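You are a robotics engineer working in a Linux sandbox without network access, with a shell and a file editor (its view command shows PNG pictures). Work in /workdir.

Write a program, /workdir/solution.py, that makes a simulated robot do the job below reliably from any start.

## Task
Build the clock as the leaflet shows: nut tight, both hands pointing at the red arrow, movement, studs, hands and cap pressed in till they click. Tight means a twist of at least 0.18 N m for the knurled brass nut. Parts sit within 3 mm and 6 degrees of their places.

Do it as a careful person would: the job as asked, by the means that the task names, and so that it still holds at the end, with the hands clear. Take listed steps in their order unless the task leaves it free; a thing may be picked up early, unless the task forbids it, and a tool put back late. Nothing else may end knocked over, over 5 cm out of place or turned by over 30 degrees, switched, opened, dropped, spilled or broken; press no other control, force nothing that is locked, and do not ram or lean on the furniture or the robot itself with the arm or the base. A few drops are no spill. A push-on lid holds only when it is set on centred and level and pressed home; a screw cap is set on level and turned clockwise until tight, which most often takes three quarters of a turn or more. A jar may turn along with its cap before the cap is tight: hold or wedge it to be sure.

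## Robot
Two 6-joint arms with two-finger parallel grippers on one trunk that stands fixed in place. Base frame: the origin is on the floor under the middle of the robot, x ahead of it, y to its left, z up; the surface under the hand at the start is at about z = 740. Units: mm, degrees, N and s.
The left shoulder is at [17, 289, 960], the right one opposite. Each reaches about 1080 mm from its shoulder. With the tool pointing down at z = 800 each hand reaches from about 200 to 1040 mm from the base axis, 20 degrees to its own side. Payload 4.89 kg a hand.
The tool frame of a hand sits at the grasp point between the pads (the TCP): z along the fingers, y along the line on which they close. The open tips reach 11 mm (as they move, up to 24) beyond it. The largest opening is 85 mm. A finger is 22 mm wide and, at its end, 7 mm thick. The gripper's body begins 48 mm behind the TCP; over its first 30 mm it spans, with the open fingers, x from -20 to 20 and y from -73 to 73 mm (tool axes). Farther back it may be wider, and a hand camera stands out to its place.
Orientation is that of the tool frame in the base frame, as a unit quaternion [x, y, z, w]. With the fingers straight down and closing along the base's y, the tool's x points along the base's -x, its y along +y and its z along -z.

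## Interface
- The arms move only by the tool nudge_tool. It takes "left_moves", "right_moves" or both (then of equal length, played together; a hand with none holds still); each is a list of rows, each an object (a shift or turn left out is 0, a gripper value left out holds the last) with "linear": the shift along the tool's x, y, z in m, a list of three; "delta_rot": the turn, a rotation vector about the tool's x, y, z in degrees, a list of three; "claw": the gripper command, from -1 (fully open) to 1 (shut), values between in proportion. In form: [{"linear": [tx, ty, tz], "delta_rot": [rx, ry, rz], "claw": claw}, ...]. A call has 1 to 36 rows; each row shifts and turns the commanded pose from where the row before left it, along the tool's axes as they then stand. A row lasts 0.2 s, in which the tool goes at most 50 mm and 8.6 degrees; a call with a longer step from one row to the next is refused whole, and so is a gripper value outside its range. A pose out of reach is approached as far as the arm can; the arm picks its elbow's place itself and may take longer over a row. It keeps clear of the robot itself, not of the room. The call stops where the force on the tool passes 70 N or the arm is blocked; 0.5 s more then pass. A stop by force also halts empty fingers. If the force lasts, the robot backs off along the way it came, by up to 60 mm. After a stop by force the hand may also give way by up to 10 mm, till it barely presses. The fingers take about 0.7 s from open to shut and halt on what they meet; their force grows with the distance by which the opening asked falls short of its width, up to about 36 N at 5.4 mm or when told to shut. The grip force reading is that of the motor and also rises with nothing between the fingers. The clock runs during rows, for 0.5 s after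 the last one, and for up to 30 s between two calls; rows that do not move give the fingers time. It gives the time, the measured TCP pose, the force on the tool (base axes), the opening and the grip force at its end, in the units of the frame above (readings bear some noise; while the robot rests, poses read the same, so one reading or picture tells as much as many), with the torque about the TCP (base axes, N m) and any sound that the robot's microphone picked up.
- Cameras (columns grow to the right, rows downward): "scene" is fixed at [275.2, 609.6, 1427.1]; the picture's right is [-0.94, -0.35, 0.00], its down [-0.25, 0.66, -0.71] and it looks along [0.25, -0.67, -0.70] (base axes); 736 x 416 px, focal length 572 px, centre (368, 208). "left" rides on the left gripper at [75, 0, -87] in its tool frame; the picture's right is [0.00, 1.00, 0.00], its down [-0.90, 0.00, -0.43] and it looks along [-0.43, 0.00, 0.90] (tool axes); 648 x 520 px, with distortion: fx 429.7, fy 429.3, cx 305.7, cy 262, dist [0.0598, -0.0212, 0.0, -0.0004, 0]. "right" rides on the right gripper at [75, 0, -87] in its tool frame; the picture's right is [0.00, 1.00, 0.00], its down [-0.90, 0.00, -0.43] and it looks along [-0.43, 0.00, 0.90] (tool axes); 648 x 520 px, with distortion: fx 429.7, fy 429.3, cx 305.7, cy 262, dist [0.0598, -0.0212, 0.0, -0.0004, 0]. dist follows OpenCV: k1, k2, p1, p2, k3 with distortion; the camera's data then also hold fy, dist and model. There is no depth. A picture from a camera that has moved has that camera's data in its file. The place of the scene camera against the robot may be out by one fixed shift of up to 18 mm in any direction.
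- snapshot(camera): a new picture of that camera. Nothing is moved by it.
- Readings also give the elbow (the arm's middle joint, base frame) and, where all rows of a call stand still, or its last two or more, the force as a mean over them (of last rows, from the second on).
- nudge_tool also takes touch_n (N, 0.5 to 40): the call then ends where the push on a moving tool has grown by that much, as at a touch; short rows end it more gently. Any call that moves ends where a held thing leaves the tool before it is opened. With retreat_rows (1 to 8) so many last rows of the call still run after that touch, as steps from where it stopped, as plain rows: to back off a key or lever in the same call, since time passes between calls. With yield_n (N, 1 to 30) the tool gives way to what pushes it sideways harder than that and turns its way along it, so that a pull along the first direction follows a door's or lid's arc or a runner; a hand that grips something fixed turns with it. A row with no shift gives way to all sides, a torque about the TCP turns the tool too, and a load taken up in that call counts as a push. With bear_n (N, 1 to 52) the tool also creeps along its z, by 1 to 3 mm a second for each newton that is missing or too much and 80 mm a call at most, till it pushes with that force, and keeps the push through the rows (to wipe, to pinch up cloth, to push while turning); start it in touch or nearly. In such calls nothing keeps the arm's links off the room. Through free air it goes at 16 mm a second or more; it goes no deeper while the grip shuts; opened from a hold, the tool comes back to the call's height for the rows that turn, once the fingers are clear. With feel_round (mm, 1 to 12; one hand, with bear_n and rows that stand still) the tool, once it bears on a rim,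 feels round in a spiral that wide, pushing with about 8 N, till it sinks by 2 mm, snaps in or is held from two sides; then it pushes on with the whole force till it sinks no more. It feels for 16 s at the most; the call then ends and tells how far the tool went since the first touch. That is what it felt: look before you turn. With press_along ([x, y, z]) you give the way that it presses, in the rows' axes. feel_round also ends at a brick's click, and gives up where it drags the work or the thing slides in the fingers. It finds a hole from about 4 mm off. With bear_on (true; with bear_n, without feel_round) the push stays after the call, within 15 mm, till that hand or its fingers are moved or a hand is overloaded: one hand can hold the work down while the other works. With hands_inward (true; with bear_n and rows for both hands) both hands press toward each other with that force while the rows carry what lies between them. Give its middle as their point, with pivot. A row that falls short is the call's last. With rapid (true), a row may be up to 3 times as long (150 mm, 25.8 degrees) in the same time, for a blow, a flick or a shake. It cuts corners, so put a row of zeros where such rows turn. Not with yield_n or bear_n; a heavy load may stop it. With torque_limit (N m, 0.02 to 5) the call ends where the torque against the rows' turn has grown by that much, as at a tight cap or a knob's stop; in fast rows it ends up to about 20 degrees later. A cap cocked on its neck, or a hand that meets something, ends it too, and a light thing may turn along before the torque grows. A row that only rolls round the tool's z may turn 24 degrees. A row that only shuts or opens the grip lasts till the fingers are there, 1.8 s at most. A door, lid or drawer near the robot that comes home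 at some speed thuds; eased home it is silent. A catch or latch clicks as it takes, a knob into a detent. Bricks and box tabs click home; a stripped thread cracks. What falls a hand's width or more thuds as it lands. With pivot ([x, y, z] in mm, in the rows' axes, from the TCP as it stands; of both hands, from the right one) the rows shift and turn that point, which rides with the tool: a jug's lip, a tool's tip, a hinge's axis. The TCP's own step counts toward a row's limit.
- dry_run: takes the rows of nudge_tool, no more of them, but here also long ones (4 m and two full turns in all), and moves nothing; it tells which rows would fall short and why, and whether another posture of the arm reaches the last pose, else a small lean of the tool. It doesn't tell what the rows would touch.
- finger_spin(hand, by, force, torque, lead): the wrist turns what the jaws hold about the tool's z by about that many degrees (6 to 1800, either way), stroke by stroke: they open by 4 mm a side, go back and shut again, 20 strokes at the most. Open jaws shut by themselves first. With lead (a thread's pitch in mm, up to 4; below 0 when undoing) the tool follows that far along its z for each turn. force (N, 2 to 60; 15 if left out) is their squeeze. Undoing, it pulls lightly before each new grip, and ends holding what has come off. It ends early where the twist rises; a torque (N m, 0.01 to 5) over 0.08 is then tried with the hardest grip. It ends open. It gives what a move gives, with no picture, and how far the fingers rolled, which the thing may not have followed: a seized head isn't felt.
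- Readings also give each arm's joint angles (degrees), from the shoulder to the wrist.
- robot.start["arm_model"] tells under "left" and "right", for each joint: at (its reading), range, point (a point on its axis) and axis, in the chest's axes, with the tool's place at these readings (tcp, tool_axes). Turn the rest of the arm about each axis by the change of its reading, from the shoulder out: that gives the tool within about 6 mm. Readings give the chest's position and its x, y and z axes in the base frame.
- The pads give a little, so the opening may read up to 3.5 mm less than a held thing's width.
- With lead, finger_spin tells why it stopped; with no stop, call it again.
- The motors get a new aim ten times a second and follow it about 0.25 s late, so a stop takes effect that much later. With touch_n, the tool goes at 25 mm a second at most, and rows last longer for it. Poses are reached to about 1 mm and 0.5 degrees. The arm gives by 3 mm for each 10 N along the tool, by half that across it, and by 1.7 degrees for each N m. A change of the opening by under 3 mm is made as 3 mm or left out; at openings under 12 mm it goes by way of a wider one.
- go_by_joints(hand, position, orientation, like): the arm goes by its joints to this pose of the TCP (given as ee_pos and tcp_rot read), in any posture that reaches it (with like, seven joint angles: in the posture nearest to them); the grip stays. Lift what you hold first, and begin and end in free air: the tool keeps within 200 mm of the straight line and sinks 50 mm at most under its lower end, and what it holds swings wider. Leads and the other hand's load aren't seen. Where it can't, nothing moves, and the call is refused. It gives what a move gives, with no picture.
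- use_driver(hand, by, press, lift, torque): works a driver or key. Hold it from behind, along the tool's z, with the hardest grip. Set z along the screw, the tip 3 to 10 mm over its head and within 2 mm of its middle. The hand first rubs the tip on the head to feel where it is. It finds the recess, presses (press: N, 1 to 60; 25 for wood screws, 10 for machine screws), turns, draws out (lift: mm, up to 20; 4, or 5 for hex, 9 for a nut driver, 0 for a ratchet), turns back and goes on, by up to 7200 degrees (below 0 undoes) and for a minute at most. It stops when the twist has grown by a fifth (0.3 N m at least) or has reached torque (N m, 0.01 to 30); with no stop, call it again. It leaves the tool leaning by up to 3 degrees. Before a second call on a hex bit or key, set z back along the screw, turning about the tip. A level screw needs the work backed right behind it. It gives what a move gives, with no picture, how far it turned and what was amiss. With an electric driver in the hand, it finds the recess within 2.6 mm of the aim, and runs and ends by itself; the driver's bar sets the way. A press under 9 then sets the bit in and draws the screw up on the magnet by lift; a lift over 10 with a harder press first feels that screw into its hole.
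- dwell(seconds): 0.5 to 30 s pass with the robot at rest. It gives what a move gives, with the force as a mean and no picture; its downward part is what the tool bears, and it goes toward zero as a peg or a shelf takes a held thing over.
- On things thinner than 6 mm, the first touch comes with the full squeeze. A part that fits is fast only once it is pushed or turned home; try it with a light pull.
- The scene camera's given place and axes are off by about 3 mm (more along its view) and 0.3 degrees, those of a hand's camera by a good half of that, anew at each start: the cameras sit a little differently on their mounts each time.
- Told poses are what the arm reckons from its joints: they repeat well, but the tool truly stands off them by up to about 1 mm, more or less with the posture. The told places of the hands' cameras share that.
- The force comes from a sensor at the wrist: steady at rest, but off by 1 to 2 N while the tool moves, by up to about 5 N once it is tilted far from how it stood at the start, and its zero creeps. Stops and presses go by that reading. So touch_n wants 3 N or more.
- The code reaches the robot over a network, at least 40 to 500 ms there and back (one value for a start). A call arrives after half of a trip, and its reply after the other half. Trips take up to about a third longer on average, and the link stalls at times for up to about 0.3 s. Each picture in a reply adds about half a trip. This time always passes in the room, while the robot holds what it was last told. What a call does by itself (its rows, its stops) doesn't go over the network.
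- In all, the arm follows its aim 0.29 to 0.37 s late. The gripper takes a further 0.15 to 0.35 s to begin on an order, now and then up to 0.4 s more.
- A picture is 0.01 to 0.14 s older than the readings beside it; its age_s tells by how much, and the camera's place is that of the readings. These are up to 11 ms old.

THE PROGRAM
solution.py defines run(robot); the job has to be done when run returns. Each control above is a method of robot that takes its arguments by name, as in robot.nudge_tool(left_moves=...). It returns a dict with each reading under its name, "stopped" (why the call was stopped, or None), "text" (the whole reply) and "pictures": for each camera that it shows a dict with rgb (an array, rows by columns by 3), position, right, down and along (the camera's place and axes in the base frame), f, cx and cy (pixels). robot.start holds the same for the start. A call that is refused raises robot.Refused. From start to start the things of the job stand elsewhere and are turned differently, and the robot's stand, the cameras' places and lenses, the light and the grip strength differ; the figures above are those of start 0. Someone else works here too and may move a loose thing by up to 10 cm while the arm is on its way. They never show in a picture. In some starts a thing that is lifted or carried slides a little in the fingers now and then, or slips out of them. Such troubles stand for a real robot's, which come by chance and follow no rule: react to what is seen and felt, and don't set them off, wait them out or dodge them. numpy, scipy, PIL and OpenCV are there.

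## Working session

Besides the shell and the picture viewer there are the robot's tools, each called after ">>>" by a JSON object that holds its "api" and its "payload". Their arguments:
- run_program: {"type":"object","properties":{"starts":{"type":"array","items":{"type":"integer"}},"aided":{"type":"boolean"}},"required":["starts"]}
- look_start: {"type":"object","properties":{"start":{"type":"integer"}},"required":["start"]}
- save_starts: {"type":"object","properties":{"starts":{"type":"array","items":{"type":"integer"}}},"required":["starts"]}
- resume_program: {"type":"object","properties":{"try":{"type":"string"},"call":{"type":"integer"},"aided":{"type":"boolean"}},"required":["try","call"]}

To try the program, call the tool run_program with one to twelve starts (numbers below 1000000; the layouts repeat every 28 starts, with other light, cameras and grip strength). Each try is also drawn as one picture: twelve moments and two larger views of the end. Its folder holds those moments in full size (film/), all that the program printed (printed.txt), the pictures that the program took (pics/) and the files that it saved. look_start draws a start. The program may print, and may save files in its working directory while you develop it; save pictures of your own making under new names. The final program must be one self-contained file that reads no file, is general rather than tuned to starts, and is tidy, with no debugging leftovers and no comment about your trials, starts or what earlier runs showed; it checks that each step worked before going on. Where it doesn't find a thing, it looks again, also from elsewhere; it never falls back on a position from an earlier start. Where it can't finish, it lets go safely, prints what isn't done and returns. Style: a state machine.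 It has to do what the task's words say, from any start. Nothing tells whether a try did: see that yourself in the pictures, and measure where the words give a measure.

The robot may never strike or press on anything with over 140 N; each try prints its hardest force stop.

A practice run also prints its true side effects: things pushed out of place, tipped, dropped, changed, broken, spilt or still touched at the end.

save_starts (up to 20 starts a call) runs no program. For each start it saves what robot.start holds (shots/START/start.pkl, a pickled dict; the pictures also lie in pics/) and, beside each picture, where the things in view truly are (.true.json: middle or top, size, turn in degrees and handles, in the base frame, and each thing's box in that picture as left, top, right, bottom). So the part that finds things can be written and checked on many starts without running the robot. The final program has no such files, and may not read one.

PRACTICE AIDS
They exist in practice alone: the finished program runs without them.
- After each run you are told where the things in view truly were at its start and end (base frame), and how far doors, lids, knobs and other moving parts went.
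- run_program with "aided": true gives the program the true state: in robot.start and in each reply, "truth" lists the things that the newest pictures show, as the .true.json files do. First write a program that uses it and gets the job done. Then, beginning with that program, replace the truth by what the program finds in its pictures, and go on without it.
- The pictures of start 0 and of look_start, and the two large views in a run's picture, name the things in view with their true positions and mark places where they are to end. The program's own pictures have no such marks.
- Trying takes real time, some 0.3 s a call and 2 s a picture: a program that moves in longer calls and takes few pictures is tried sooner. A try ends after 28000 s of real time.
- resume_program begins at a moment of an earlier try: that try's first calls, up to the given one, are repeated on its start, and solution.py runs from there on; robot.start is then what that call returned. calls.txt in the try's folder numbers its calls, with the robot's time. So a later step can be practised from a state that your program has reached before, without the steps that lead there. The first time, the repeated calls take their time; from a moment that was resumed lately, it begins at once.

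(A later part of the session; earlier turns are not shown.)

```bash
cd /workdir; cat src/a_geometry.py src/e_motion.py
```

```text
"""Builds the resin clock in the order of its leaflet.

Lengths are in mm and angles in degrees, in the base frame unless said otherwise.
A pose is a 4 x 4 matrix. A part's z axis points up when it sits in the clock,
and its x axis then points at the dial's red arrow.
"""
import itertools
from collections import namedtuple
from dataclasses import dataclass
from enum import Enum, auto
from functools import cached_property, lru_cache

import cv2
import numpy as np
from scipy.optimize import least_squares
from scipy.spatial import ConvexHull
from scipy.spatial.transform import Rotation

X, Y, Z = np.eye(3)
TABLE = 740.0
HANDS = ("left", "right")
SIDE = {"left": 1.0, "right": -1.0}
OTHER = {"left": "right", "right": "left"}


# ---------------------------------------------------------------- geometry

def unit(v):
    return np.asarray(v, float) / np.linalg.norm(v)


def turn(axis, degrees):
    return cv2.Rodrigues(np.asarray(axis, float) * np.radians(degrees))[0]


def turn_vector(matrix):
    return Rotation.from_matrix(matrix).as_rotvec(degrees=True)


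def angle_between(a, b):
    return float(np.degrees(np.arccos(np.clip(unit(a) @ unit(b), -1, 1))))


def wrapped(degrees):
    return (degrees + 180.0) % 360.0 - 180.0


def heading(degrees):
    return np.array([np.cos(np.radians(degrees)), np.sin(np.radians(degrees)), 0.0])


def bearing(v):
    return float(np.degrees(np.arctan2(v[1], v[0])))


def frame(z, x):
    """The axes with this z, and with x as near to the given one as can be."""
    z = unit(z)
    x = unit(x - z * (z @ x))
    return np.column_stack([x, np.cross(z, x), z])


def pose(position=(0, 0, 0), axes=None):
    out = np.eye(4)
    out[:3, 3] = position
    if axes is not None:
        out[:3, :3] = axes
    return out


def shifted(at, by):
    return pose(at[:3, 3] + by, at[:3, :3])


def carry(at, points):
    return np.asarray(points, float) @ at[:3, :3].T + at[:3, 3]


def inverse(at):
    return pose(-at[:3, :3].T @ at[:3, 3], at[:3, :3].T)


def level_distance(a, b):
    return float(np.hypot(a[0] - b[0], a[1] - b[1]))


def laid_on(own, seen, weights):
    """The pose on the table that brings its own points nearest to the places where they are seen."""
    own, seen = (np.array([complex(*point[:2]) for point in points]) for points in (own, seen))
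    own_middle, seen_middle = np.average(own, weights=weights), np.average(seen, weights=weights)
    angle = np.angle(np.sum(weights * (seen - seen_middle) * np.conj(own - own_middle)))
    origin = seen_middle - own_middle * np.exp(1j * angle)
    return pose((origin.real, origin.imag, TABLE), turn(Z, np.degrees(angle)))


def lathe(*profile, sides=32):
    """Corner points of a convex turned piece with this (radius, z) profile."""
    a = np.linspace(0, 2 * np.pi, sides, endpoint=False)
    return np.vstack([np.column_stack([r * np.cos(a), r * np.sin(a), np.full(sides, z)])
                      for r, z in profile])


def prism(outline, *levels):
    return np.array([(x, y, z) for z in levels for x, y in outline], float)


def block(xs, ys, zs):
    return np.array(list(itertools.product(xs, ys, zs)), float)


def face_planes(points):
    equations = ConvexHull(points).equations
    return equations[np.unique(equations.round(2), axis=0, return_index=True)[1]]


class Solid:
    """A convex body that may stand in the way of the fingers or of a camera."""

    def __init__(self, points):
        self.points = points
        self.low, self.high = points.min(0), points.max(0)

    @cached_property
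    def faces(self):
        return face_planes(self.points)

    @cached_property
    def column(self):
        """The faces of the body together with all the room under it."""
        return face_planes(np.vstack([self.points, self.points * (1, 1, 0)]))

    def clearance(self, points, enough):
        """How far the nearest point stays from the body and the room under it, up to enough."""
        near = (points < self.high + enough).all(1) & (points[:, :2] > self.low[:2] - enough).all(1)
        if not near.any():
            return enough
        return min(enough, float((points[near] @ self.column[:, :3].T + self.column[:, 3]).max(1).min()))

    def crossed(self, eye, ends):
        """Which of the lines from the eye to the ends pass through the body."""
        at_eye = self.faces[:, :3] @ eye + self.faces[:, 3]
        rates = (ends - eye) @ self.faces[:, :3].T
        shares = -at_eye / np.where(rates == 0, 1e-9, rates)
        return np.where(rates < 0, shares, 0).max(1) < np.where(rates >= 0, shares, 1).min(1).clip(max=1)


def clearance(points, solids, enough):
    return min([enough, points[:, 2].min() - TABLE] + [solid.clearance(points, enough) for solid in solids])


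# ---------------------------------------------------------------- the kit

DIAL_RADIUS, DIAL_HEIGHT = 95.0, 16.0
HOLE_RING, HOLE_CHAMFER = 77.0, 1.2
HEAD, PIN = 12.0, 8.0
BUSH_TOP, SPINDLE_TOP = 39.0, 59.0
WASHER_BORE = 10.4
CASE_OUTLINE = [(18, -6), (18, 6), (6, 18), (-14, 18), (-18, 14), (-18, -14), (-14, -18), (6, -18)]


@dataclass(frozen=True, eq=False)
class Kind:
    """One sort of part. Its levels are taken along its own z axis."""
    name: str
    colour: str
    pieces: tuple           # convex, the main one first
    width: float            # of the round piece that it is set in by
    tips: tuple             # levels on it that the finger tips may reach, the best first
    seat: float             # its level over the dial's foot in the finished clock
    straddle: float         # the opening at which the finger tips bear on its top
    handle: float = None    # the level up to which a hand covers it that passes it on
    pin: float = 0.0
    clicks: bool = True
    keyed: bool = False

    @cached_property
    def points(self):
        return np.vstack(self.pieces)

    @cached_property
    def top(self):
        return float(self.pieces[0][:, 2].max())

    @cached_property
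    def middle(self):
        return self.top / 2

    @cached_property
    def radius(self):
        return float(np.hypot(*self.pieces[0][:, :2].T).max())

    @cached_property
    def size(self):
        return float(np.linalg.norm(self.points - Z * self.middle, axis=1).max())


def stud(name, colour, width, pin):
    r, p = width / 2, pin / 2
    pieces = (lathe((r - 0.3, 0), (r, 0.4), (r, HEAD - 1.5), (r - 1.2, HEAD), sides=24),
              lathe((p, 0), (p, 0.8 - PIN), (p - 0.7, -PIN), sides=16))
    return Kind(name, colour, pieces, width, (2.5,), DIAL_HEIGHT, 0.0, handle=-1.5, pin=pin)


def clock_hand(name, width, blade, length, seat, straddle):
    tip = [(length - blade / 2 + blade / 2 * np.cos(a), blade / 2 * np.sin(a))
           for a in np.linspace(-np.pi / 2, np.pi / 2, 9)]
    pieces = (lathe((width / 2, 0), (width / 2, 7), sides=24),
              prism([(0, blade / 2), (0, -blade / 2)] + tip, 2, 4.8))
    return Kind(name, "dark", pieces, width, (1.5,), seat, straddle, keyed=True)


MOVEMENT = Kind("movement", "works",
                (prism(CASE_OUTLINE, 0.2, 16), lathe((4.4, 16), (4.4, 32), sides=16),
                 lathe((2.1, 39.5), (2.1, 52), sides=12)),
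                9.0, (19.0,), 7.0, 14.0, handle=14.0, keyed=True)
COVER = Kind("cover", "yellow", (lathe((28.5, 0), (28.5, 9.2), (27.7, 10), sides=48),),
             57.0, (2.5,), 17.0, 24.0, clicks=False)
WASHER = Kind("washer", "steel", (lathe((12, 0), (12, 3)),), 24.0, (-3.0, 0.7), 27.0, 14.0, clicks=False)
NUT = Kind("nut", "brass", (lathe((14, 0), (14, 8)),), 28.0, (1.5,), 30.0, 16.0, clicks=False)
TEAL = stud("teal stud", "teal", 21.0, 8.6)
ORANGE = stud("orange stud", "orange", 15.6, 6.3)
HOUR = clock_hand("hour hand", 17.0, 10.0, 45.5, 38.5, 10.0)
MINUTE = clock_hand("minute hand", 14.2, 8.0, 66.0, 46.5, 7.0)
CAP = Kind("cap", "red", (lathe((7.8, 0), (7.8, 11.5), (6.6, 13), sides=24),),
           15.6, (2.0,), 53.5, 0.0, handle=5.0)
KINDS = (COVER, MOVEMENT, TEAL, ORANGE, CAP, NUT, HOUR, MINUTE, WASHER)


@dataclass(eq=False)
class Part:
    kind: Kind
    pose: np.ndarray
    misfit: float = 0.0

    @property
    def middle(self):
        return carry(self.pose, Z * self.kind.middle)

    @property
    def axis(self):
        return self.pose[:3, 2]

    @property
    def tilt(self):
        return angle_between(self.axis, Z)

    @property
    def points(self):
        return carry(self.pose, self.kind.points)

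    @property
    def pieces(self):
        return [carry(self.pose, piece) for piece in self.kind.pieces]

    @cached_property
    def solids(self):
        return [Solid(piece) for piece in self.pieces]


def hole_places(dial):
    """The twelve stud holes at the dial's top, clockwise from the arrow."""
    return carry(dial, [HOLE_RING * heading(-30 * k) + DIAL_HEIGHT * Z for k in range(12)])


def hole_kind(k):
    return TEAL if k % 3 == 0 else ORANGE


class Step(namedtuple("Step", "kind hole", defaults=(None,))):
    """One part of the leaflet: on the spindle, or in a stud hole."""

    def seat(self, dial):
        place = 0 * Z if self.hole is None else HOLE_RING * heading(-30 * self.hole)
        return dial @ pose(place + self.kind.seat * Z)

    @property
    def entry(self):
        """How far over its seat the part may first touch something."""
        if self.hole is not None:
            return PIN
        return DIAL_HEIGHT - MOVEMENT.seat if self.kind is MOVEMENT else SPINDLE_TOP - self.kind.seat

    def __str__(self):
        return self.kind.name + ("" if self.hole is None else f" at {self.hole or 12} o'clock")


LEAFLET = ([Step(kind) for kind in (MOVEMENT, COVER, WASHER, NUT)]
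           + [Step(kind, k) for kind in (TEAL, ORANGE) for k in range(12) if hole_kind(k) is kind]
           + [Step(kind) for kind in (HOUR, MINUTE, CAP)])


# ---------------------------------------------------------------- the gripper

CAMERA_PLACE, CAMERA_AXIS = np.array([75.0, 0.0, -87.0]), unit([-0.43, 0.0, 0.9])
FINGER_HALF_WIDTH = 11.0
FULL_GAP = 85.0


def tip_reach(gap):
    """How far the finger tips stand beyond the TCP at this opening."""
    return float(np.sqrt(57.15 ** 2 - (gap / 2 - 6) ** 2) - 32.85)


def finger_pieces(gap):
    """Convex pieces that cover the fingers, in tool axes; each has its far face's corners first."""
    tip, g = tip_reach(gap), gap / 2

    def face(half_width, inner, outer, z):
        return block((-half_width, half_width), (inner, outer), (z,))

    pad = np.vstack([face(11, g, g + 7.2, tip), face(11, g, g + 7.2, tip - 38)])
    back = np.vstack([face(8, g + 5, g + 14.5, tip - 4), face(14, g + 1, g + 20, tip - 36)])
    links = np.vstack([face(14, g + 1, g + 42, tip - 36), face(20, min(g, 8), 80, -52)])
    return [piece * (1, sign, 1) for sign in (1, -1) for piece in (pad, back, links)]


def skin(corners, counts):
    """A net of points on the faces of a piece with eight corners."""
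    shares = np.array(list(itertools.product(*(np.linspace(0, 1, n) for n in counts))))
    shares = shares[((shares == 0) | (shares == 1)).any(1)]
    weights = [np.prod(np.where(corner, shares, 1 - shares), axis=1) for corner in block(*[(0, 1)] * 3)]
    return np.transpose(weights) @ corners


@lru_cache(maxsize=None)
def gripper_points(gap):
    """Points on the fingers, the gripper's body and its camera, in tool axes."""
    fingers = [skin(piece, counts) for piece, counts in zip(finger_pieces(gap), [(7, 7, 2), (7, 5, 3), (3, 3, 6)] * 2)]
    camera = skin(block((-25, 25), (-28, 28), (-25, 22)) + CAMERA_PLACE, (4, 4, 3))
    return np.vstack(fingers + [camera, lathe((42, -75), (45, -120), (50, -180), sides=12)])


def tool_axes(yaw, lean=0.0):
    """Fingers down, the camera behind them as seen along the yaw, the tips leaning ahead."""
    return turn(Z, yaw) @ turn(Y, -lean) @ np.diag([-1.0, 1.0, -1.0])


# ---------------------------------------------------------------- the arms

ROW_SHIFT, ROW_TURN, ROW_ROLL, MOST_ROWS = 46.0, 8.3, 23.5, 36
TRAVEL_HEIGHT = 850
ARM_GIVE = 0.65     # mm for each newton


class Trouble(Exception):
    """A step didn't work out; the job goes on from a new look at the table."""


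class Arm:
    """Kinematics of one arm, from the model that the robot gives."""

    JOINTS = [0, 1, 3, 4, 5, 6]

    def __init__(self, model, chest):
        self.zero = np.array(model["at"], float)[self.JOINTS]
        self.limits = np.array(model["range"], float)[self.JOINTS] + (6, -6)
        self.limits[2, 0] = 14.0
        self.limits[4] = 18.0, 162.0
        self.points = carry(chest, model["point"])[self.JOINTS]
        self.axes = np.array([unit(chest[:3, :3] @ model["axis"][j]) for j in self.JOINTS])
        tool_x, _, tool_z = np.array(model["tool_axes"], float)
        self.tool = chest @ pose(model["tcp"], frame(tool_z, tool_x))

    def forward(self, angles):
        """The tool's pose, and a point and the axis of each joint."""
        chain, points, axes = np.eye(4), [], []
        for point, axis, angle in zip(self.points, self.axes, angles - self.zero):
            points.append(carry(chain, point))
            axes.append(chain[:3, :3] @ axis)
            spin = turn(axis, angle)
            chain = chain @ pose(point - spin @ point, spin)
        return chain @ self.tool, np.array(points), np.array(axes)

    def solve(self, goal):
        """Joint angles for the pose, in the posture of the start, or None if it is out of reach."""
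        angles = self.zero.copy()
        for whole in (False, True):
            for _ in range(25):
                at, points, axes = self.forward(angles)
                if whole:
                    askew = cv2.Rodrigues(goal[:3, :3] @ at[:3, :3].T)[0].ravel()
                else:
                    askew = np.cross(at[:3, 2], goal[:3, 2])
                error = np.r_[goal[:3, 3] - at[:3, 3], 400 * askew]
                if np.linalg.norm(error) < (0.5 if whole else 10.0):
                    break
                slopes = np.vstack([np.cross(axes, at[:3, 3] - points).T, 400 * axes.T])
                change = np.degrees(np.linalg.solve(slopes.T @ slopes + 200 * np.eye(6), slopes.T @ error))
                angles += change * min(1.0, 25 / np.abs(change).max())
            else:
                return None
            roll = bearing(at[:3, :3].T @ goal[:3, 0]) * np.sign(axes[5] @ at[:3, 2])
            angles[5] = wrapped(angles[5] + (0 if whole else roll))
        return angles if np.all((angles > self.limits[:, 0]) & (angles < self.limits[:, 1])) else None

    def reaches(self, *goals):
        return all(self.solve(goal) is not None for goal in goals)

    def roll_range(self, angles):
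        """How far the tool can roll about its z from these joint angles, back and ahead."""
        return np.sort((self.limits[5] - angles[5]) * np.sign(self.axes[5] @ self.tool[:3, 2])) + (6, -6)

    def outward(self, place):
        """The bearing of a place from the arm's base."""
        return bearing(place - self.points[0])


def claw_for(gap):
    return float(np.clip(1 - 2 * gap / FULL_GAP, -1, 1))


def between(a, b, share):
    spin = turn(turn_vector(a[:3, :3].T @ b[:3, :3]), share)
    return pose(a[:3, 3] + share * (b[:3, 3] - a[:3, 3]), a[:3, :3] @ spin)


def row_count(a, b, shift=ROW_SHIFT):
    """How many rows it takes from one pose to the other, not rounded."""
    return max(np.linalg.norm(b[:3, 3] - a[:3, 3]) / shift,
               np.linalg.norm(turn_vector(a[:3, :3].T @ b[:3, :3])) / ROW_TURN)


def straight(a, b, shift=ROW_SHIFT):
    n = max(1, int(np.ceil(row_count(a, b, shift))))
    return [between(a, b, (i + 1) / n) for i in range(n)]


def screwed(start, degrees, pitch=0.0):
    """Poses that roll the tool about its z, and advance it along that by the pitch for each turn."""
    n = max(1, int(np.ceil(abs(degrees) / ROW_ROLL)))
    return [start @ pose(angle / 360 * pitch * Z, turn(Z, angle)) for angle in degrees * np.arange(1, n + 1) / n]


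class Rig:
    """The robot's hands and cameras. It keeps the pose that each hand was last told to take."""

    def __init__(self, robot):
        self.robot, self.readings = robot, dict(robot.start)
        chest = pose(robot.start["chest position"], np.array(robot.start["chest axes"], float).T)
        self.arms = {hand: Arm(robot.start["arm_model"][hand], chest) for hand in HANDS}
        self.aim = {hand: self.tool(hand) for hand in HANDS}
        self.aim_age = dict.fromkeys(HANDS, 5)
        self.mount = {hand: np.zeros(6) for hand in HANDS}
        self.wood = dict.fromkeys(HANDS)
        self.clicks = 0

    def tool(self, hand):
        return pose(self.readings[hand + "_ee_pos"], Rotation.from_quat(self.readings[hand + "_tcp_rot"]).as_matrix())

    def angles(self, hand):
        return np.array(self.readings[hand + "_joint angles"], float)[Arm.JOINTS]

    def gap(self, hand):
        return self.readings[hand + "_finger_gap"]

    def height_over(self, hand, goal):
        return self.tool(hand)[2, 3] - goal[2, 3]

    def twist(self, hand):
        """The torque on the tool about the vertical."""
        return self.readings[hand + "_torque"][2]

    def call(self, control, **arguments):
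        try:
            reply = getattr(self.robot, control)(**arguments)
        except self.robot.Refused as refusal:
            raise Trouble(f"{control} was refused: {refusal}") from None
        self.readings.update(reply)
        self.clicks += any(line.startswith("heard") and "snap" in line for line in reply["text"].splitlines())
        return reply

    def snapshot(self, hand):
        picture = self.call("snapshot", camera=hand)["pictures"][hand]
        view = View(picture, hand, self.tool(hand), self.gap(hand), self.wood[hand])
        view.correct(self.mount[hand])
        self.wood[hand] = view.wood
        return view

    def forget_aim(self, hand, age=0):
        self.aim[hand], self.aim_age[hand] = self.tool(hand), age

    def follow(self, paths, gaps=None, **options):
        """Plays lists of poses, a row each, and tells why the call stopped early, if it did."""
        gaps = gaps or {}
        length = max(map(len, paths.values()))
        for first in range(0, length, MOST_ROWS):
            moves = {}
            for hand, path in paths.items():
                moves[hand + "_moves"] = rows = []
                for i in range(first, min(length, first + MOST_ROWS)):
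                    goal = path[min(i, len(path) - 1)]
                    step = inverse(self.aim[hand]) @ goal
                    rows.append({"linear": (step[:3, 3] / 1000).round(7).tolist(),
                                 "delta_rot": turn_vector(step[:3, :3]).round(5).tolist()})
                    self.aim[hand] = goal
                if hand in gaps and first == 0:
                    rows[0]["claw"] = claw_for(gaps[hand])
            stopped = self.call("nudge_tool", **moves, **options)["stopped"]
            for hand in paths:
                self.reconcile(hand, bool(stopped), "bear_n" in options)
            if stopped:
                return stopped
        return None

    def reconcile(self, hand, stopped, crept):
        """After a stop the aim starts anew at the reading, and then settles over the next moves."""
        if stopped or crept or row_count(self.aim[hand], self.tool(hand), 25.0) > 0.25:
            self.forget_aim(hand, int(stopped))
        else:
            self.aim_age[hand] += 1
            self.aim[hand] = between(self.aim[hand], self.tool(hand), 1 / min(self.aim_age[hand], 8))

    def grip(self, hand, gap):
        self.call("nudge_tool", **{hand + "_moves": [{"claw": claw_for(gap)}]})
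        return self.gap(hand)

    def slide(self, hand, goal, shift=ROW_SHIFT, gap=None, **options):
        return self.follow({hand: straight(self.aim[hand], goal, shift)},
                           None if gap is None else {hand: gap}, **options)

    def rise(self, hand, height):
        return self.slide(hand, shifted(self.aim[hand], height * Z), 20.0)

    def touch(self, hand, goal, force=5.0, shift=5.0):
        """Goes slowly to the goal, or till the tool meets something; tells how far it stays short."""
        self.slide(hand, goal, shift, touch_n=force)
        return float((goal[:3, 3] - self.tool(hand)[:3, 3]) @ unit(goal[:3, 2]))

    def push(self, hand, force):
        """Pushes straight down till the force is reached, and eases off."""
        self.touch(hand, shifted(self.aim[hand], -(ARM_GIVE * force + 6) * Z), force, 1.5)

    def feel_in(self, hand, force, width):
        """Feels round for the hole under the held part, and pushes it in with this force."""
        down = self.aim[hand][:3, :3].T @ -Z
        self.follow({hand: [self.aim[hand]] * 4}, bear_n=force, press_along=down.round(4).tolist(), feel_round=width)

    def route(self, hand, goal, height):
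        """A way to the goal in three legs: up to the height, across with the wrist turning evenly, and down."""
        arm, start = self.arms[hand], self.aim[hand]
        above_start = shifted(start, Z * max(0.0, height - start[2, 3]))
        above_goal = shifted(goal, Z * max(0.0, height - goal[2, 3]))
        first, last = self.angles(hand), arm.solve(goal)
        if last is None:
            raise Trouble(f"the {hand} hand can't reach {goal[:3, 3].round()}")
        askew = [inverse(arm.forward(q)[0]) @ at for q, at in ((first, start), (last, goal))]
        n = max(1, int(np.ceil(max(row_count(above_start, above_goal), np.abs(last - first)[3:].max() / 12))))
        while True:
            across = [pose(between(above_start, above_goal, t)[:3, 3],
                           (arm.forward(first + t * (last - first))[0] @ between(*askew, t))[:3, :3])
                      for t in np.arange(1, n + 1) / n]
            longest = max(row_count(a, b) for a, b in zip([above_start] + across, across))
            if longest < 1.02:
                break
            n = max(n + 1, int(n * longest))
        up = straight(start, above_start) + [above_start] if height > start[2, 3] + 1 else []
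        down = [above_goal] + straight(above_goal, goal) if height > goal[2, 3] + 1 else []
        return up, across, down

    def safe_route(self, hand, goal, solids, load):
        """The lowest way to the goal on which the gripper and its load keep off the solids."""
        points = np.vstack([gripper_points(round(self.gap(hand))), load])
        far = level_distance(self.aim[hand][:3, 3], goal[:3, 3]) > 130
        for height in range(TRAVEL_HEIGHT if far else TRAVEL_HEIGHT - 50, 1060, 25):
            up, across, down = self.route(hand, goal, height)
            start = up[-1] if up else self.aim[hand]
            swept = [between(a, b, share) for a, b in zip([start] + across, across) for share in (0.33, 0.67, 1)]
            if all(clearance(carry(at, points), solids, 12.0) > 11 for at in swept):
                break
        return up + across + down

    def travel(self, goals, solids=(), loads=None, gaps=None):
        """Takes hands to poses in free air: together, and if they hinder each other, one by one.

        Loads are points in tool axes.
        """
        for hands in [list(goals)] + [[hand] for hand in list(goals)[::-1] * 2]:
            stopped = self.follow({hand: self.safe_route(hand, goals[hand], solids, (loads or {}).get(hand, [0 * Z]))
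                                   for hand in hands}, gaps)
            if all(row_count(self.tool(hand), goal, 12.0) < 0.3 for hand, goal in goals.items()):
                return
            if stopped:
                raise Trouble(f"a move was stopped: {stopped.split(';')[0]}")
        raise Trouble("a hand didn't get to its place")
```

```bash
cd /workdir; cat src/d_bench.py; cat exp/nutx.py; cat src/z_dev.py; cat exp/trace.py exp/few.py
```

```text
# ---------------------------------------------------------------- the table

RACK_HEIGHT, RACK_PITCH = 18.0, 42.0
RACK = block((-63, 63), (-42, 42), (0, RACK_HEIGHT))
RACK_HOLES = block((-RACK_PITCH, 0, RACK_PITCH), (-RACK_PITCH / 2, RACK_PITCH / 2), (RACK_HEIGHT,))
REST = [block((-42, 42), (-75, 75), (0, 12)),
        block((-32, -24), (-18, 70), (0, 16)), block((7, 15), (-18, 70), (0, 18))]
REST_PLACES = {HOUR: (-28.0, 50.5, 16.0), MINUTE: (-27.7, 5.7, 16.0), WASHER: (0.0, -52.0, 17.0)}
LEAFLET_SLOPE, LEAFLET_HEIGHT = 57.0, 260.0
GOOD_FIT = 0.5
LOOKALIKES = {MOVEMENT: (MOVEMENT, COVER), NUT: (NUT, COVER, MOVEMENT), WASHER: (WASHER, HOUR, MINUTE),
              HOUR: (HOUR, MOVEMENT), MINUTE: (MINUTE, HOUR, MOVEMENT)}


def rack_marks(views):
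    """Places that may be holes of a rack, each with a weight: empty holes tell more than studs."""
    level = TABLE + RACK_HEIGHT
    marks = [(place, 1.0) for view in views for place, area in view.blobs("hole", level - 0.5) if 20 < area < 100]
    return marks + [(view.on_level(pixel, level + HEAD / 2), 0.1)
                    for view in views for kind in (TEAL, ORANGE) for pixel in view.spots(kind)]


def match_rack(rack, marks):
    """The rack laid on the marks that lie at its holes, and how many of its holes have one."""
    places, weights = np.array([place[:2] for place, _ in marks]), np.array([weight for _, weight in marks])
    distances = np.linalg.norm(carry(rack, RACK_HOLES)[:, None, :2] - places, axis=2)
    holes, chosen = np.nonzero(distances < 4.5)
    if len(set(holes)) < 3:
        return rack, 0
    return laid_on(RACK_HOLES[holes], places[chosen], weights[chosen]), len(set(holes))


def find_racks(views):
    marks, places = rack_marks(views), []
    for place, _ in marks:
        if all(level_distance(place, other) > 4 for other in places):
            places.append(place)
    fits = [match_rack(laid_on(RACK_HOLES[[k, k + 1]], (a, b), np.ones(2)), marks)
            for a, b in itertools.combinations(places, 2) if abs(level_distance(a, b) - RACK_PITCH) < 3.5
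            for k in (0, 2, 4)]
    racks = []
    for rack, count in sorted(fits, key=lambda fit: -fit[1]):
        if count >= 5 and all(level_distance(rack[:3, 3], other[:3, 3]) > 80 for other in racks):
            racks.append(match_rack(rack, marks)[0])
    return racks


def find_leaflets(views, dial):
    """Wedges that stand for the pale boards behind the dial, which lean away from their feet."""
    corner, size, step = np.array([dial[0, 3] + DIAL_RADIUS + 25, -600.0, TABLE]), (130, 400), 3.0
    (pale, seen), (wood, _) = (coverage(views, colour, corner, size, step) for colour in ("pale", "wood"))
    board = (pale > 0.5 * seen + 0.1) & (cv2.blur(np.float32(wood > 0.5 * seen + 0.1), (25, 1), anchor=(0, 0)) < 0.25)
    rows = np.flatnonzero(board.any(1) & ~board[:, 0])
    fronts, wedges = board.argmax(1), []
    while len(rows) > 20:
        lines = [(slope, fronts[row] - slope * row) for row in rows[::3] for slope in np.linspace(-0.3, 0.3, 21)]
        on_line = max((rows[np.abs(np.polyval(line, rows) - fronts[rows]) < 1.6] for line in lines), key=len)
        on_line = max(np.split(on_line, np.flatnonzero(np.diff(on_line) > 25) + 1), key=len)
        if len(on_line) < 20:
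            break
        ends = on_line[[0, -1]] + (-2, 2)
        foot = corner + step * np.column_stack([np.polyval(np.polyfit(on_line, fronts[on_line], 1), ends), ends, (0, 0)])
        back = foot + unit(np.cross(foot[1] - foot[0], Z)) * LEAFLET_HEIGHT / np.tan(np.radians(LEAFLET_SLOPE))
        wedges.append(Solid(np.vstack([foot, back, back + LEAFLET_HEIGHT * Z])))
        rows = rows[(rows < ends[0]) | (rows > ends[1])]
    return wedges


class Bench:
    """What is known to stand on the table."""

    def __init__(self):
        self.dial, self.rest = None, None
        self.racks, self.leaflets, self.overview = [], [], []
        self.loose, self.mirages, self.misses, self.done = [], [], [], []

    @property
    def filled(self):
        return [step.hole for step in self.done if step.hole is not None]

    def parts(self, without=()):
        built = [Part(step.kind, step.seat(self.dial)) for step in self.done if step not in without]
        return built + [part for part in self.loose if part not in without]

    def solids(self, without=()):
        boards = [carry(self.dial, DIAL)] + [carry(rack, RACK) for rack in self.racks]
        boards += [] if self.rest is None else [carry(self.rest, piece) for piece in REST]
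        return ([Solid(board) for board in boards] + self.leaflets
                + [solid for part in self.parts(without) for solid in part.solids])

    def holes(self):
        return np.vstack([hole_places(self.dial)] + [carry(rack, RACK_HOLES) for rack in self.racks])

    def edge_maps(self, kind, point, views, without=()):
        solids = self.solids(without)
        alike = [piece for part in self.parts(without) if part.kind.colour == kind.colour for piece in part.pieces]
        alike += [carry(self.dial, ARROW)] if kind is CAP else []
        return [EdgeMap(view, kind, point, solids, alike) for view in views]

    def fit_spot(self, kind, view, pixel, views, without=()):
        """The part of this kind that shows at the pixel, as it rests on the table or on something else."""
        levels, solids = {TABLE, TABLE + REST_PLACES.get(kind, 0 * Z)[2]}, self.solids(without)
        for solid in solids:
            level = solid.high[2]
            broad = (solid.high - solid.low)[:2].max() > 35 and level < TABLE + 40
            if broad and solid.clearance(view.on_level(pixel, level + 6)[None] - 10 * Z, 9) < 9:
                levels.add(round(level))
        if not kind.pin and level_distance(view.on_level(pixel, TABLE + kind.seat + kind.middle), self.dial[:3, 3]) < 12:
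            levels.add(TABLE + kind.seat + 1)
        maps = self.edge_maps(kind, view.on_level(pixel, TABLE + 12), views, without)
        fit = min((fit for level in levels for fit in resting_fits(kind, view, pixel, level, maps)),
                  key=lambda fit: fit.misfit + 0.08 * overlap(fit, solids))
        for hole in self.holes() if kind.pin else ():
            if level_distance(view.on_level(pixel, hole[2] + kind.middle), hole) < 6:
                sunk = fit_outline(Part(kind, pose(hole)), maps, freedoms([2 * X, 2 * Y, 0.3 * Z]))
                if sunk.misfit < max(0.3, fit.misfit + 0.1):
                    return sunk
        if fit.misfit > 0.2 and len(maps) > 1:
            askew = fit_outline(fit, maps, freedoms(4 * np.eye(3), 12 * np.eye(3)))
            if askew.misfit < fit.misfit - 0.1 and askew.points[:, 2].min() > TABLE - 2:
                return askew
        return fit

    def find_parts(self, kind, views):
        """All that looks like a loose part of this kind, the likeliest first."""
        spots = [(view, pixel, view.on_level(pixel, TABLE + 12)) for view in views for pixel in view.spots(kind)]
        spots.sort(key=lambda spot: level_distance(spot[0].position, spot[2]))
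        known, found, tried = [part for part in self.parts() if part.kind in LOOKALIKES.get(kind, (kind,))], [], []
        for view, pixel, place in spots:
            taken = self.leaflets + [solid for part in known + found for solid in part.solids]
            if (sum(level_distance(place, other) < 12 for other in tried) > 1 or not within_reach(place)
                    or any(solid.crossed(view.position, view.on_level(pixel, TABLE)[None])[0] for solid in taken)):
                continue
            tried.append(place)
            cross = place + kind.size * np.array([X, -X, Y, -Y])
            others = sorted((other for other in views if other.sees(cross).all()
                             and angle_between(other.position - place, view.position - place) > 12),
                            key=lambda other: np.linalg.norm(other.position - place))
            fit = self.fit_spot(kind, view, pixel, [view] + others[:1])
            if fit.misfit < GOOD_FIT and self.has_room_for(fit, found):
                found.append(fit)
        return sorted(found, key=self.doubt)

    def doubt(self, part):
        """Grows for a part that fits badly, lies far off or off its rest, or wasn't there at a closer look."""
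        mirages = sum(other.kind is part.kind and level_distance(other.middle, part.middle) < 12
                      for other in self.mirages)
        far_off = max(0.0, level_distance(part.middle, self.dial[:3, 3]) - 380) / 500
        return part.misfit + 0.2 * mirages + far_off + 0.15 * (part.kind in REST_PLACES and not at_rest_level(part))

    def was_missed(self, part):
        """True after every other grasp that failed on it, so that it isn't always tried in the same way."""
        return sum(level_distance(place, part.middle) < 10 for place in self.misses) % 2 == 1

    def has_room_for(self, part, others=()):
        return all(np.linalg.norm(part.middle - other.middle) > 9 for other in self.loose + list(others))

    def take_stock(self, views):
        """Finds the racks, the leaflet, the parts rest and the loose parts anew."""
        self.overview, self.loose = views, []
        self.racks, self.leaflets = find_racks(views), find_leaflets(views, self.dial)
        for kind in KINDS:
            needed = sum(step.kind is kind and step not in self.done for step in LEAFLET)
            self.loose += self.find_parts(kind, views)[:needed] if needed else []
        self.place_rest()

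    def place_rest(self):
        """The parts rest is told by the hands and the washer that lie on it."""
        own, seen = [], []
        for part in self.loose:
            if part.kind in REST_PLACES and at_rest_level(part):
                for along in (0 * X, 40 * X) if part.kind.keyed else (0 * X,):
                    own.append(REST_PLACES[part.kind] + along)
                    seen.append(carry(part.pose, along))
        if len(own) > 1:
            rest = laid_on(own, seen, np.ones(len(own)))
            if np.abs(carry(rest, own) - seen)[:, :2].max() < 8:
                self.rest = rest

    def look_closer(self, part, views):
        """Fits a loose part anew in views that were taken of it, or forgets it where it has gone."""
        view = views[-1]
        spots = sorted(view.spots(part.kind), key=lambda pixel: np.linalg.norm(pixel - view.project(part.middle)))
        self.loose.remove(part)
        for pixel in spots[:2]:
            if level_distance(view.on_level(pixel, part.middle[2]), part.middle) < 30:
                fit = self.fit_spot(part.kind, view, pixel, views)
                if fit.misfit < GOOD_FIT and self.has_room_for(fit):
                    self.loose.append(fit)
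                    return fit
        self.mirages.append(part)
        return None

    def adjust(self, part, views):
        """Corrects a loose part's pose by a little, and tells how well it suits the last view."""
        maps = self.edge_maps(part.kind, part.middle, views, [part])
        turns = [6 * Z] if part.kind.keyed or 20 < part.tilt < 160 else []
        fit = fit_outline(part, maps, freedoms([3 * X, 3 * Y, (0.5 if len(maps) > 1 else 0.05) * Z], turns))
        fit.misfit = fit_outline(fit, maps[-1:], freedoms([0.01 * Z]), 1).misfit
        return fit

    def fit_held(self, part, view, tool, fingers):
        """Corrects a part in a gripper. It is a little off every way, or it has slid up or down the pads."""
        kind, closing = part.kind, tool[:3, 1]
        edges, = self.edge_maps(kind, part.middle, [view])
        edges.blur, edges.solids = 0.8, edges.solids + [Solid(piece) for piece in fingers]
        if kind is MOVEMENT:
            edges.merged |= view.paint(fingers, 3) > 0
        turns = [8 * part.axis] if kind.keyed else []
        shifts = tool[:3, :3].T * [[1.0], [0.6], [1.5]]
        depth = unit(np.linalg.solve(shifts.T, part.middle - view.position))
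        freedom = freedoms(shifts - np.outer(depth, depth @ shifts), turns)
        spins = (0, 90, 180, 270) if kind is MOVEMENT and not fingers else (0,)
        fits = {spin: fit_outline(Part(kind, part.pose @ pose(axes=turn(Z, spin))), [edges], freedom) for spin in spins}
        near = fits[min(spins, key=lambda spin: fits[spin].misfit + 0.05 * bool(spin))]
        down = unit(np.cross(closing, np.cross(closing, Z)))
        slid = min((fit_outline(Part(kind, shifted(part.pose, by * down)), [edges], freedoms([4 * down, 0.6 * closing], turns))
                    for by in (-5, 5, 12)), key=lambda fit: fit.misfit)
        far = np.linalg.norm(near.middle - part.middle) - 2.5
        fit = slid if slid.misfit < near.misfit + 0.08 * max(far, -1.0) else near
        return fit if fit.misfit < GOOD_FIT else part

    def fit_seat(self, step, views):
        part = Part(step.kind, step.seat(self.dial))
        maps = self.edge_maps(step.kind, part.middle, views, [step])
        return fit_outline(part, maps, freedoms([1.5 * X, 1.5 * Y, 0.3 * Z], [5 * Z] if step.kind.keyed else []))

    def in_seat(self, step, views):
        """The step's part as the views show it in its seat, or None if they don't."""
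        fit = self.fit_seat(step, views)
        return fit if fit.misfit < GOOD_FIT and level_distance(fit.pose[:3, 3], step.seat(self.dial)[:3, 3]) < 2 else None

    def askew(self, step, views):
        """By how much the step's part points beside the arrow."""
        return wrapped(bearing(self.fit_seat(step, views).pose[:3, 0]) - bearing(self.dial[:3, 0]))

    def refresh(self, part, views):
        """Corrects the racks and the parts that stand near a part."""
        marks = rack_marks(views)
        self.racks = [match_rack(rack, marks)[0] if marks else rack for rack in self.racks]
        for i, other in enumerate(self.loose):
            if other is not part and level_distance(other.middle, part.middle) < other.kind.size + 45:
                fit = self.adjust(other, views)
                self.loose[i] = fit if fit.misfit < GOOD_FIT else other
        self.place_rest()

    def on_dial(self, part):
        return level_distance(part.middle, self.dial[:3, 3]) < DIAL_RADIUS and part.middle[2] > TABLE + DIAL_HEIGHT

    def topmost(self, part):
        """The part itself, or the one that lies on it."""
        return next((other for other in self.loose if other.middle[2] > part.middle[2] + 7
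                     and level_distance(other.middle, part.middle) < part.kind.radius + 2), part)

    def is_bare(self, place, radius):
        """Whether the overview shows plain table all round the place."""
        points = place + np.array([r * radius * heading(a) for r in (0.3, 0.65, 1) for a in range(0, 360, 20)])
        wood = np.any([view.sees(points) & (view.sample(view.score("wood"), points) > 0)
                       for view in self.overview], axis=0)
        return wood.mean() > 0.93


def overlap(part, solids):
    """How deep the part's main piece lies in a solid, beyond what the fits may be out by."""
    corners = part.pieces[0]
    points = np.vstack([corners, (corners + np.roll(corners, len(corners) // 8, axis=0)) / 2])
    return max(0.0, -1.5 - min(solid.clearance(points, 0.0) for solid in solids)) if solids else 0.0


def at_rest_level(part):
    return abs(part.pose[2, 3] - TABLE - REST_PLACES[part.kind][2]) < 4


def within_reach(place):
    return 250 < place[0] < 1020 and abs(place[1]) < 560


def _nutx(self):
    hand, rig = self.hand, self.rig
    self.take_nut(0.0)
    rig.slide(hand, rig.aim[hand] @ pose(2.5 * Z))
    rig.snapshot(hand); rig.call('snapshot', camera='scene'); rig.snapshot(OTHER[hand])
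    def yaw():
        t = {x['name'].split()[-1]: x['yaw'] for x in rig.readings['truth']}
        return wrapped(t.get('nut', np.nan) - y0)
    y0 = 0; y0 = yaw()
    def steps(name, n, by, rows=3):
        o = []
        for _ in range(n):
            rig.follow({hand: screwed(rig.aim[hand], by) + [rig.aim[hand] @ pose(axes=turn(Z, by))] * (rows - 1)})
            o.append('%.1f:%.2f' % (-yaw(), rig.twist(hand)))
        print(name, ' '.join(o), 'Fz %.0f' % rig.readings[hand + '_wrist_force'][2], [l for l in rig.readings['text'].split('\n') if l.startswith('heard')])
    print('zero', y0, [t['name'][-4:] for t in rig.readings['truth']])
    steps('in', 16, 4)
    steps('fast', 4, 23)
    steps('fast92', 1, 92)
    steps('out', 14, -4)
    self.take_nut(0.0)
    steps('in', 1, 120)
    steps('in', 1, 120)
    steps('out', 2, -23)
    rig.grip(hand, 38); rig.rise(hand, 15); rig.grip(hand, 16)
    rig.follow({hand: screwed(rig.aim[hand], rig.arms[hand].roll_range(rig.angles(hand))[0])})
    rig.touch(hand, shifted(rig.aim[hand], -20 * Z), 4.0)
    for f in (25, 45):
        for _ in range(3):
            rig.follow({hand: [rig.aim[hand]] * 3 + [rig.aim[hand] @ pose(axes=turn(Z, a)) for a in range(8, 49, 8)]}, bear_n=f)
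            print('top', f, '%.0f:%.2f' % (-yaw(), rig.twist(hand)), rig.readings[hand + '_wrist_force'], rig.gap(hand), rig.readings['stopped'], [l for l in rig.readings['text'].split('\n') if l.startswith('heard')])
    raise SystemError('end')


Job.twist_nut = _nutx


# ---- development harness (not part of the final program)
import pickle as _pickle, time as _time
np.set_printoptions(precision=2, suppress=True, linewidth=220)
_RESUME = None


class _Recorder:
    def __init__(self, robot):
        self.robot, self.Refused, self.start, self.n = robot, robot.Refused, robot.start, 0
        self.file, self.old = open("log.pkl", "wb"), None
        if _RESUME:
            self.old = open("/workdir/runs/%s/log.pkl" % _RESUME[0], "rb")
            self.start = self.replay("start")
        self.store("start", {}, self.start)

    def replay(self, name):
        was, _, reply = _pickle.load(self.old)
        assert was == name, "replay differs at call %d: %s, was %s" % (self.n + 1, name, was)
        reply["pictures"] = {c: dict(p, rgb=cv2.imdecode(p["rgb"], 1)) for c, p in reply["pictures"].items()}
        return reply

    def store(self, name, kw, reply):
        out = dict(reply)
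        out["pictures"] = {c: dict(p, rgb=cv2.imencode(".png", p["rgb"])[1]) for c, p in reply.get("pictures", {}).items()}
        _pickle.dump((name, kw, out), self.file); self.file.flush()

    def __getattr__(self, name):
        def call(**kw):
            if _RESUME and self.n < _RESUME[1]:
                reply = self.replay(name)
            else:
                reply = getattr(self.robot, name)(**kw)
            self.n += 1
            self.store(name, kw, reply)
            return reply
        return call


_run = run


def run(robot):
    import traceback
    recorder, out, plain = _Recorder(robot), open("notes.txt", "w"), print
    def to_file(*a, **k):
        plain(f"[{recorder.n}]", *a, file=out); out.flush()
    globals()["print"] = to_file
    globals()["_recorder"] = recorder
    t = _time.time()
    try:
        _run(recorder)
    except Exception:
        to_file(traceback.format_exc())
        plain("CRASH", traceback.format_exc()[-200:])
    plain("real time %.0f s, cpu %.0f s" % (_time.time() - t, _time.process_time()))


def _trace():
    def short(x):
        if isinstance(x, Part): return '%s(%s t%.0f b%.0f m%.2f)' % (x.kind.name[:4], x.pose[:3, 3].round(1), x.tilt, bearing(x.pose[:3, 0] if x.kind.keyed and x.tilt < 20 else x.axis), x.misfit)
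        if isinstance(x, Grasp): return 'G(%s %s c%.0f open%.0f lean%.0f %s)' % (x.hand, x.use.name, x.cost, x.opening, angle_between(x.tool[:3, 2], -Z), short(x.part))
        if isinstance(x, float): return '%.2f' % x
        if isinstance(x, np.ndarray) and x.shape == (4, 4): return '%s b%.1f' % (x[:3, 3].round(1), bearing(x[:3, 0]))
        return str(x)[:100]
    def wrap(cls, name, show):
        f = getattr(cls, name)
        def g(self, *a, **k):
            t = _time.process_time()
            r = f(self, *a, **k)
            s = show(self, r, a, k)
            if s: print('   ' + name, s, *(['cpu%.0f' % (_time.process_time() - t)] if _time.process_time() - t > 3 else []))
            return r
        setattr(cls, name, g)
    def state(name):
        f = getattr(Job, name)
        def g(self):
            if name != 'choose': print(name.upper(), self.step, 't%.0f' % self.rig.readings['time_s'])
            _pickle.dump(self.rig.mount, open('mount.pkl', 'wb'))
            return f(self)
        setattr(Job, name, g)
    for s in State:
        if s is not State.DONE: state(s.name.lower())
    def true(view, p):
        tr = [x for x in getattr(view, 'truth', None) or [] if np.linalg.norm(np.array(x['centre']) - (p.points.min(0) + p.points.max(0)) / 2) < 14 and p.kind.name.split()[0] in x['name']]
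        return ' err%s y%.0f t%.0f' % (((p.points.min(0) + p.points.max(0)) / 2 - tr[0]['centre']).round(1), tr[0]['yaw'], tr[0]['tilt']) if tr else ''
    snap = Rig.snapshot
    def snapshot(self, hand):
        v = snap(self, hand); v.truth = self.readings.get('truth'); return v
    Rig.snapshot = snapshot
    wrap(Planner, 'errand', lambda s, r, a, k: short(r))
    wrap(Bench, 'take_stock', lambda s, r, a, k: 'dial ' + short(s.dial) + ' racks %d rest %s n=%d ' % (len(s.racks), s.rest is not None, len(s.loose)) + ' '.join('%s(%.0f,%.0f,%.0f t%.0f m%.2f)' % (p.kind.name[:3], *p.middle - TABLE * Z, p.tilt, p.misfit) for p in s.loose))
    wrap(Bench, 'look_closer', lambda s, r, a, k: short(r) + (true(a[1][-1], r) if r else ''))
    wrap(Bench, 'fit_held', lambda s, r, a, k: 'moved %s turn %.1f m%.2f' % ((a[2][:3, :3].T @ (r.pose[:3, 3] - a[0].pose[:3, 3])).round(1), np.linalg.norm(turn_vector(r.pose[:3, :3] @ a[0].pose[:3, :3].T)), r.misfit) + true(a[1], r))
    wrap(Bench, 'fit_seat', lambda s, r, a, k: '%s m%.2f d%.1f turn %.1f' % (a[0], r.misfit, level_distance(r.pose[:3, 3], a[0].seat(s.dial)[:3, 3]), wrapped(bearing(r.pose[:3, 0]) - bearing(s.dial[:3, 0]))))
    wrap(Job, 'locate_dial', lambda s, r, a, k: '%s %s' % (r, short(s.bench.dial)))
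    wrap(Job, 'twist_nut', lambda s, r, a, k: '%s %.2f' % (r, s.rig.twist(s.hand)))
    wrap(Job, 'take_nut', lambda s, r, a, k: 'left %.1f ahead %.0f z %.1f' % (a[0], r, s.rig.tool(s.hand)[2, 3]))
    wrap(Job, 'feel_top', lambda s, r, a, k: short(r))
    wrap(Rig, 'touch', lambda s, r, a, k: '%.0fN %.1f %s%s' % (a[2] if len(a) > 2 else 5, r, 'stop' if s.readings['stopped'] else '', ''.join(' ' + l for l in s.readings['text'].split('\n') if l.startswith('heard'))))
    wrap(Rig, 'grip', lambda s, r, a, k: '%s %.1f %.0fN' % (a[0], r, s.readings[a[0] + '_grasp_force']) if a[1] == 0 else '')
    wrap(Rig, 'feel_in', lambda s, r, a, k: ' | '.join(l.split('; the comm')[0].split(': ', 1)[-1][:60] for l in s.readings['text'].split('\n') if l.startswith(('the ', 'heard', 'stopped'))) + ' z%.1f' % s.tool(a[0])[2, 3])
    pick = Job.pick
    def p(self):
        print('    ' + short(self.grasp)); return pick(self)
    Job.pick = p
    adj = Bench.adjust
    def adjust(self, part, views):
        r = adj(self, part, views)
        if len(views) == 3: print('   adjust', (r.pose[:3, 3] - part.pose[:3, 3]).round(1), 'm%.2f' % r.misfit)
        return r
    Bench.adjust = adjust


_trace()
TRIES_PER_STEP = 10
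```

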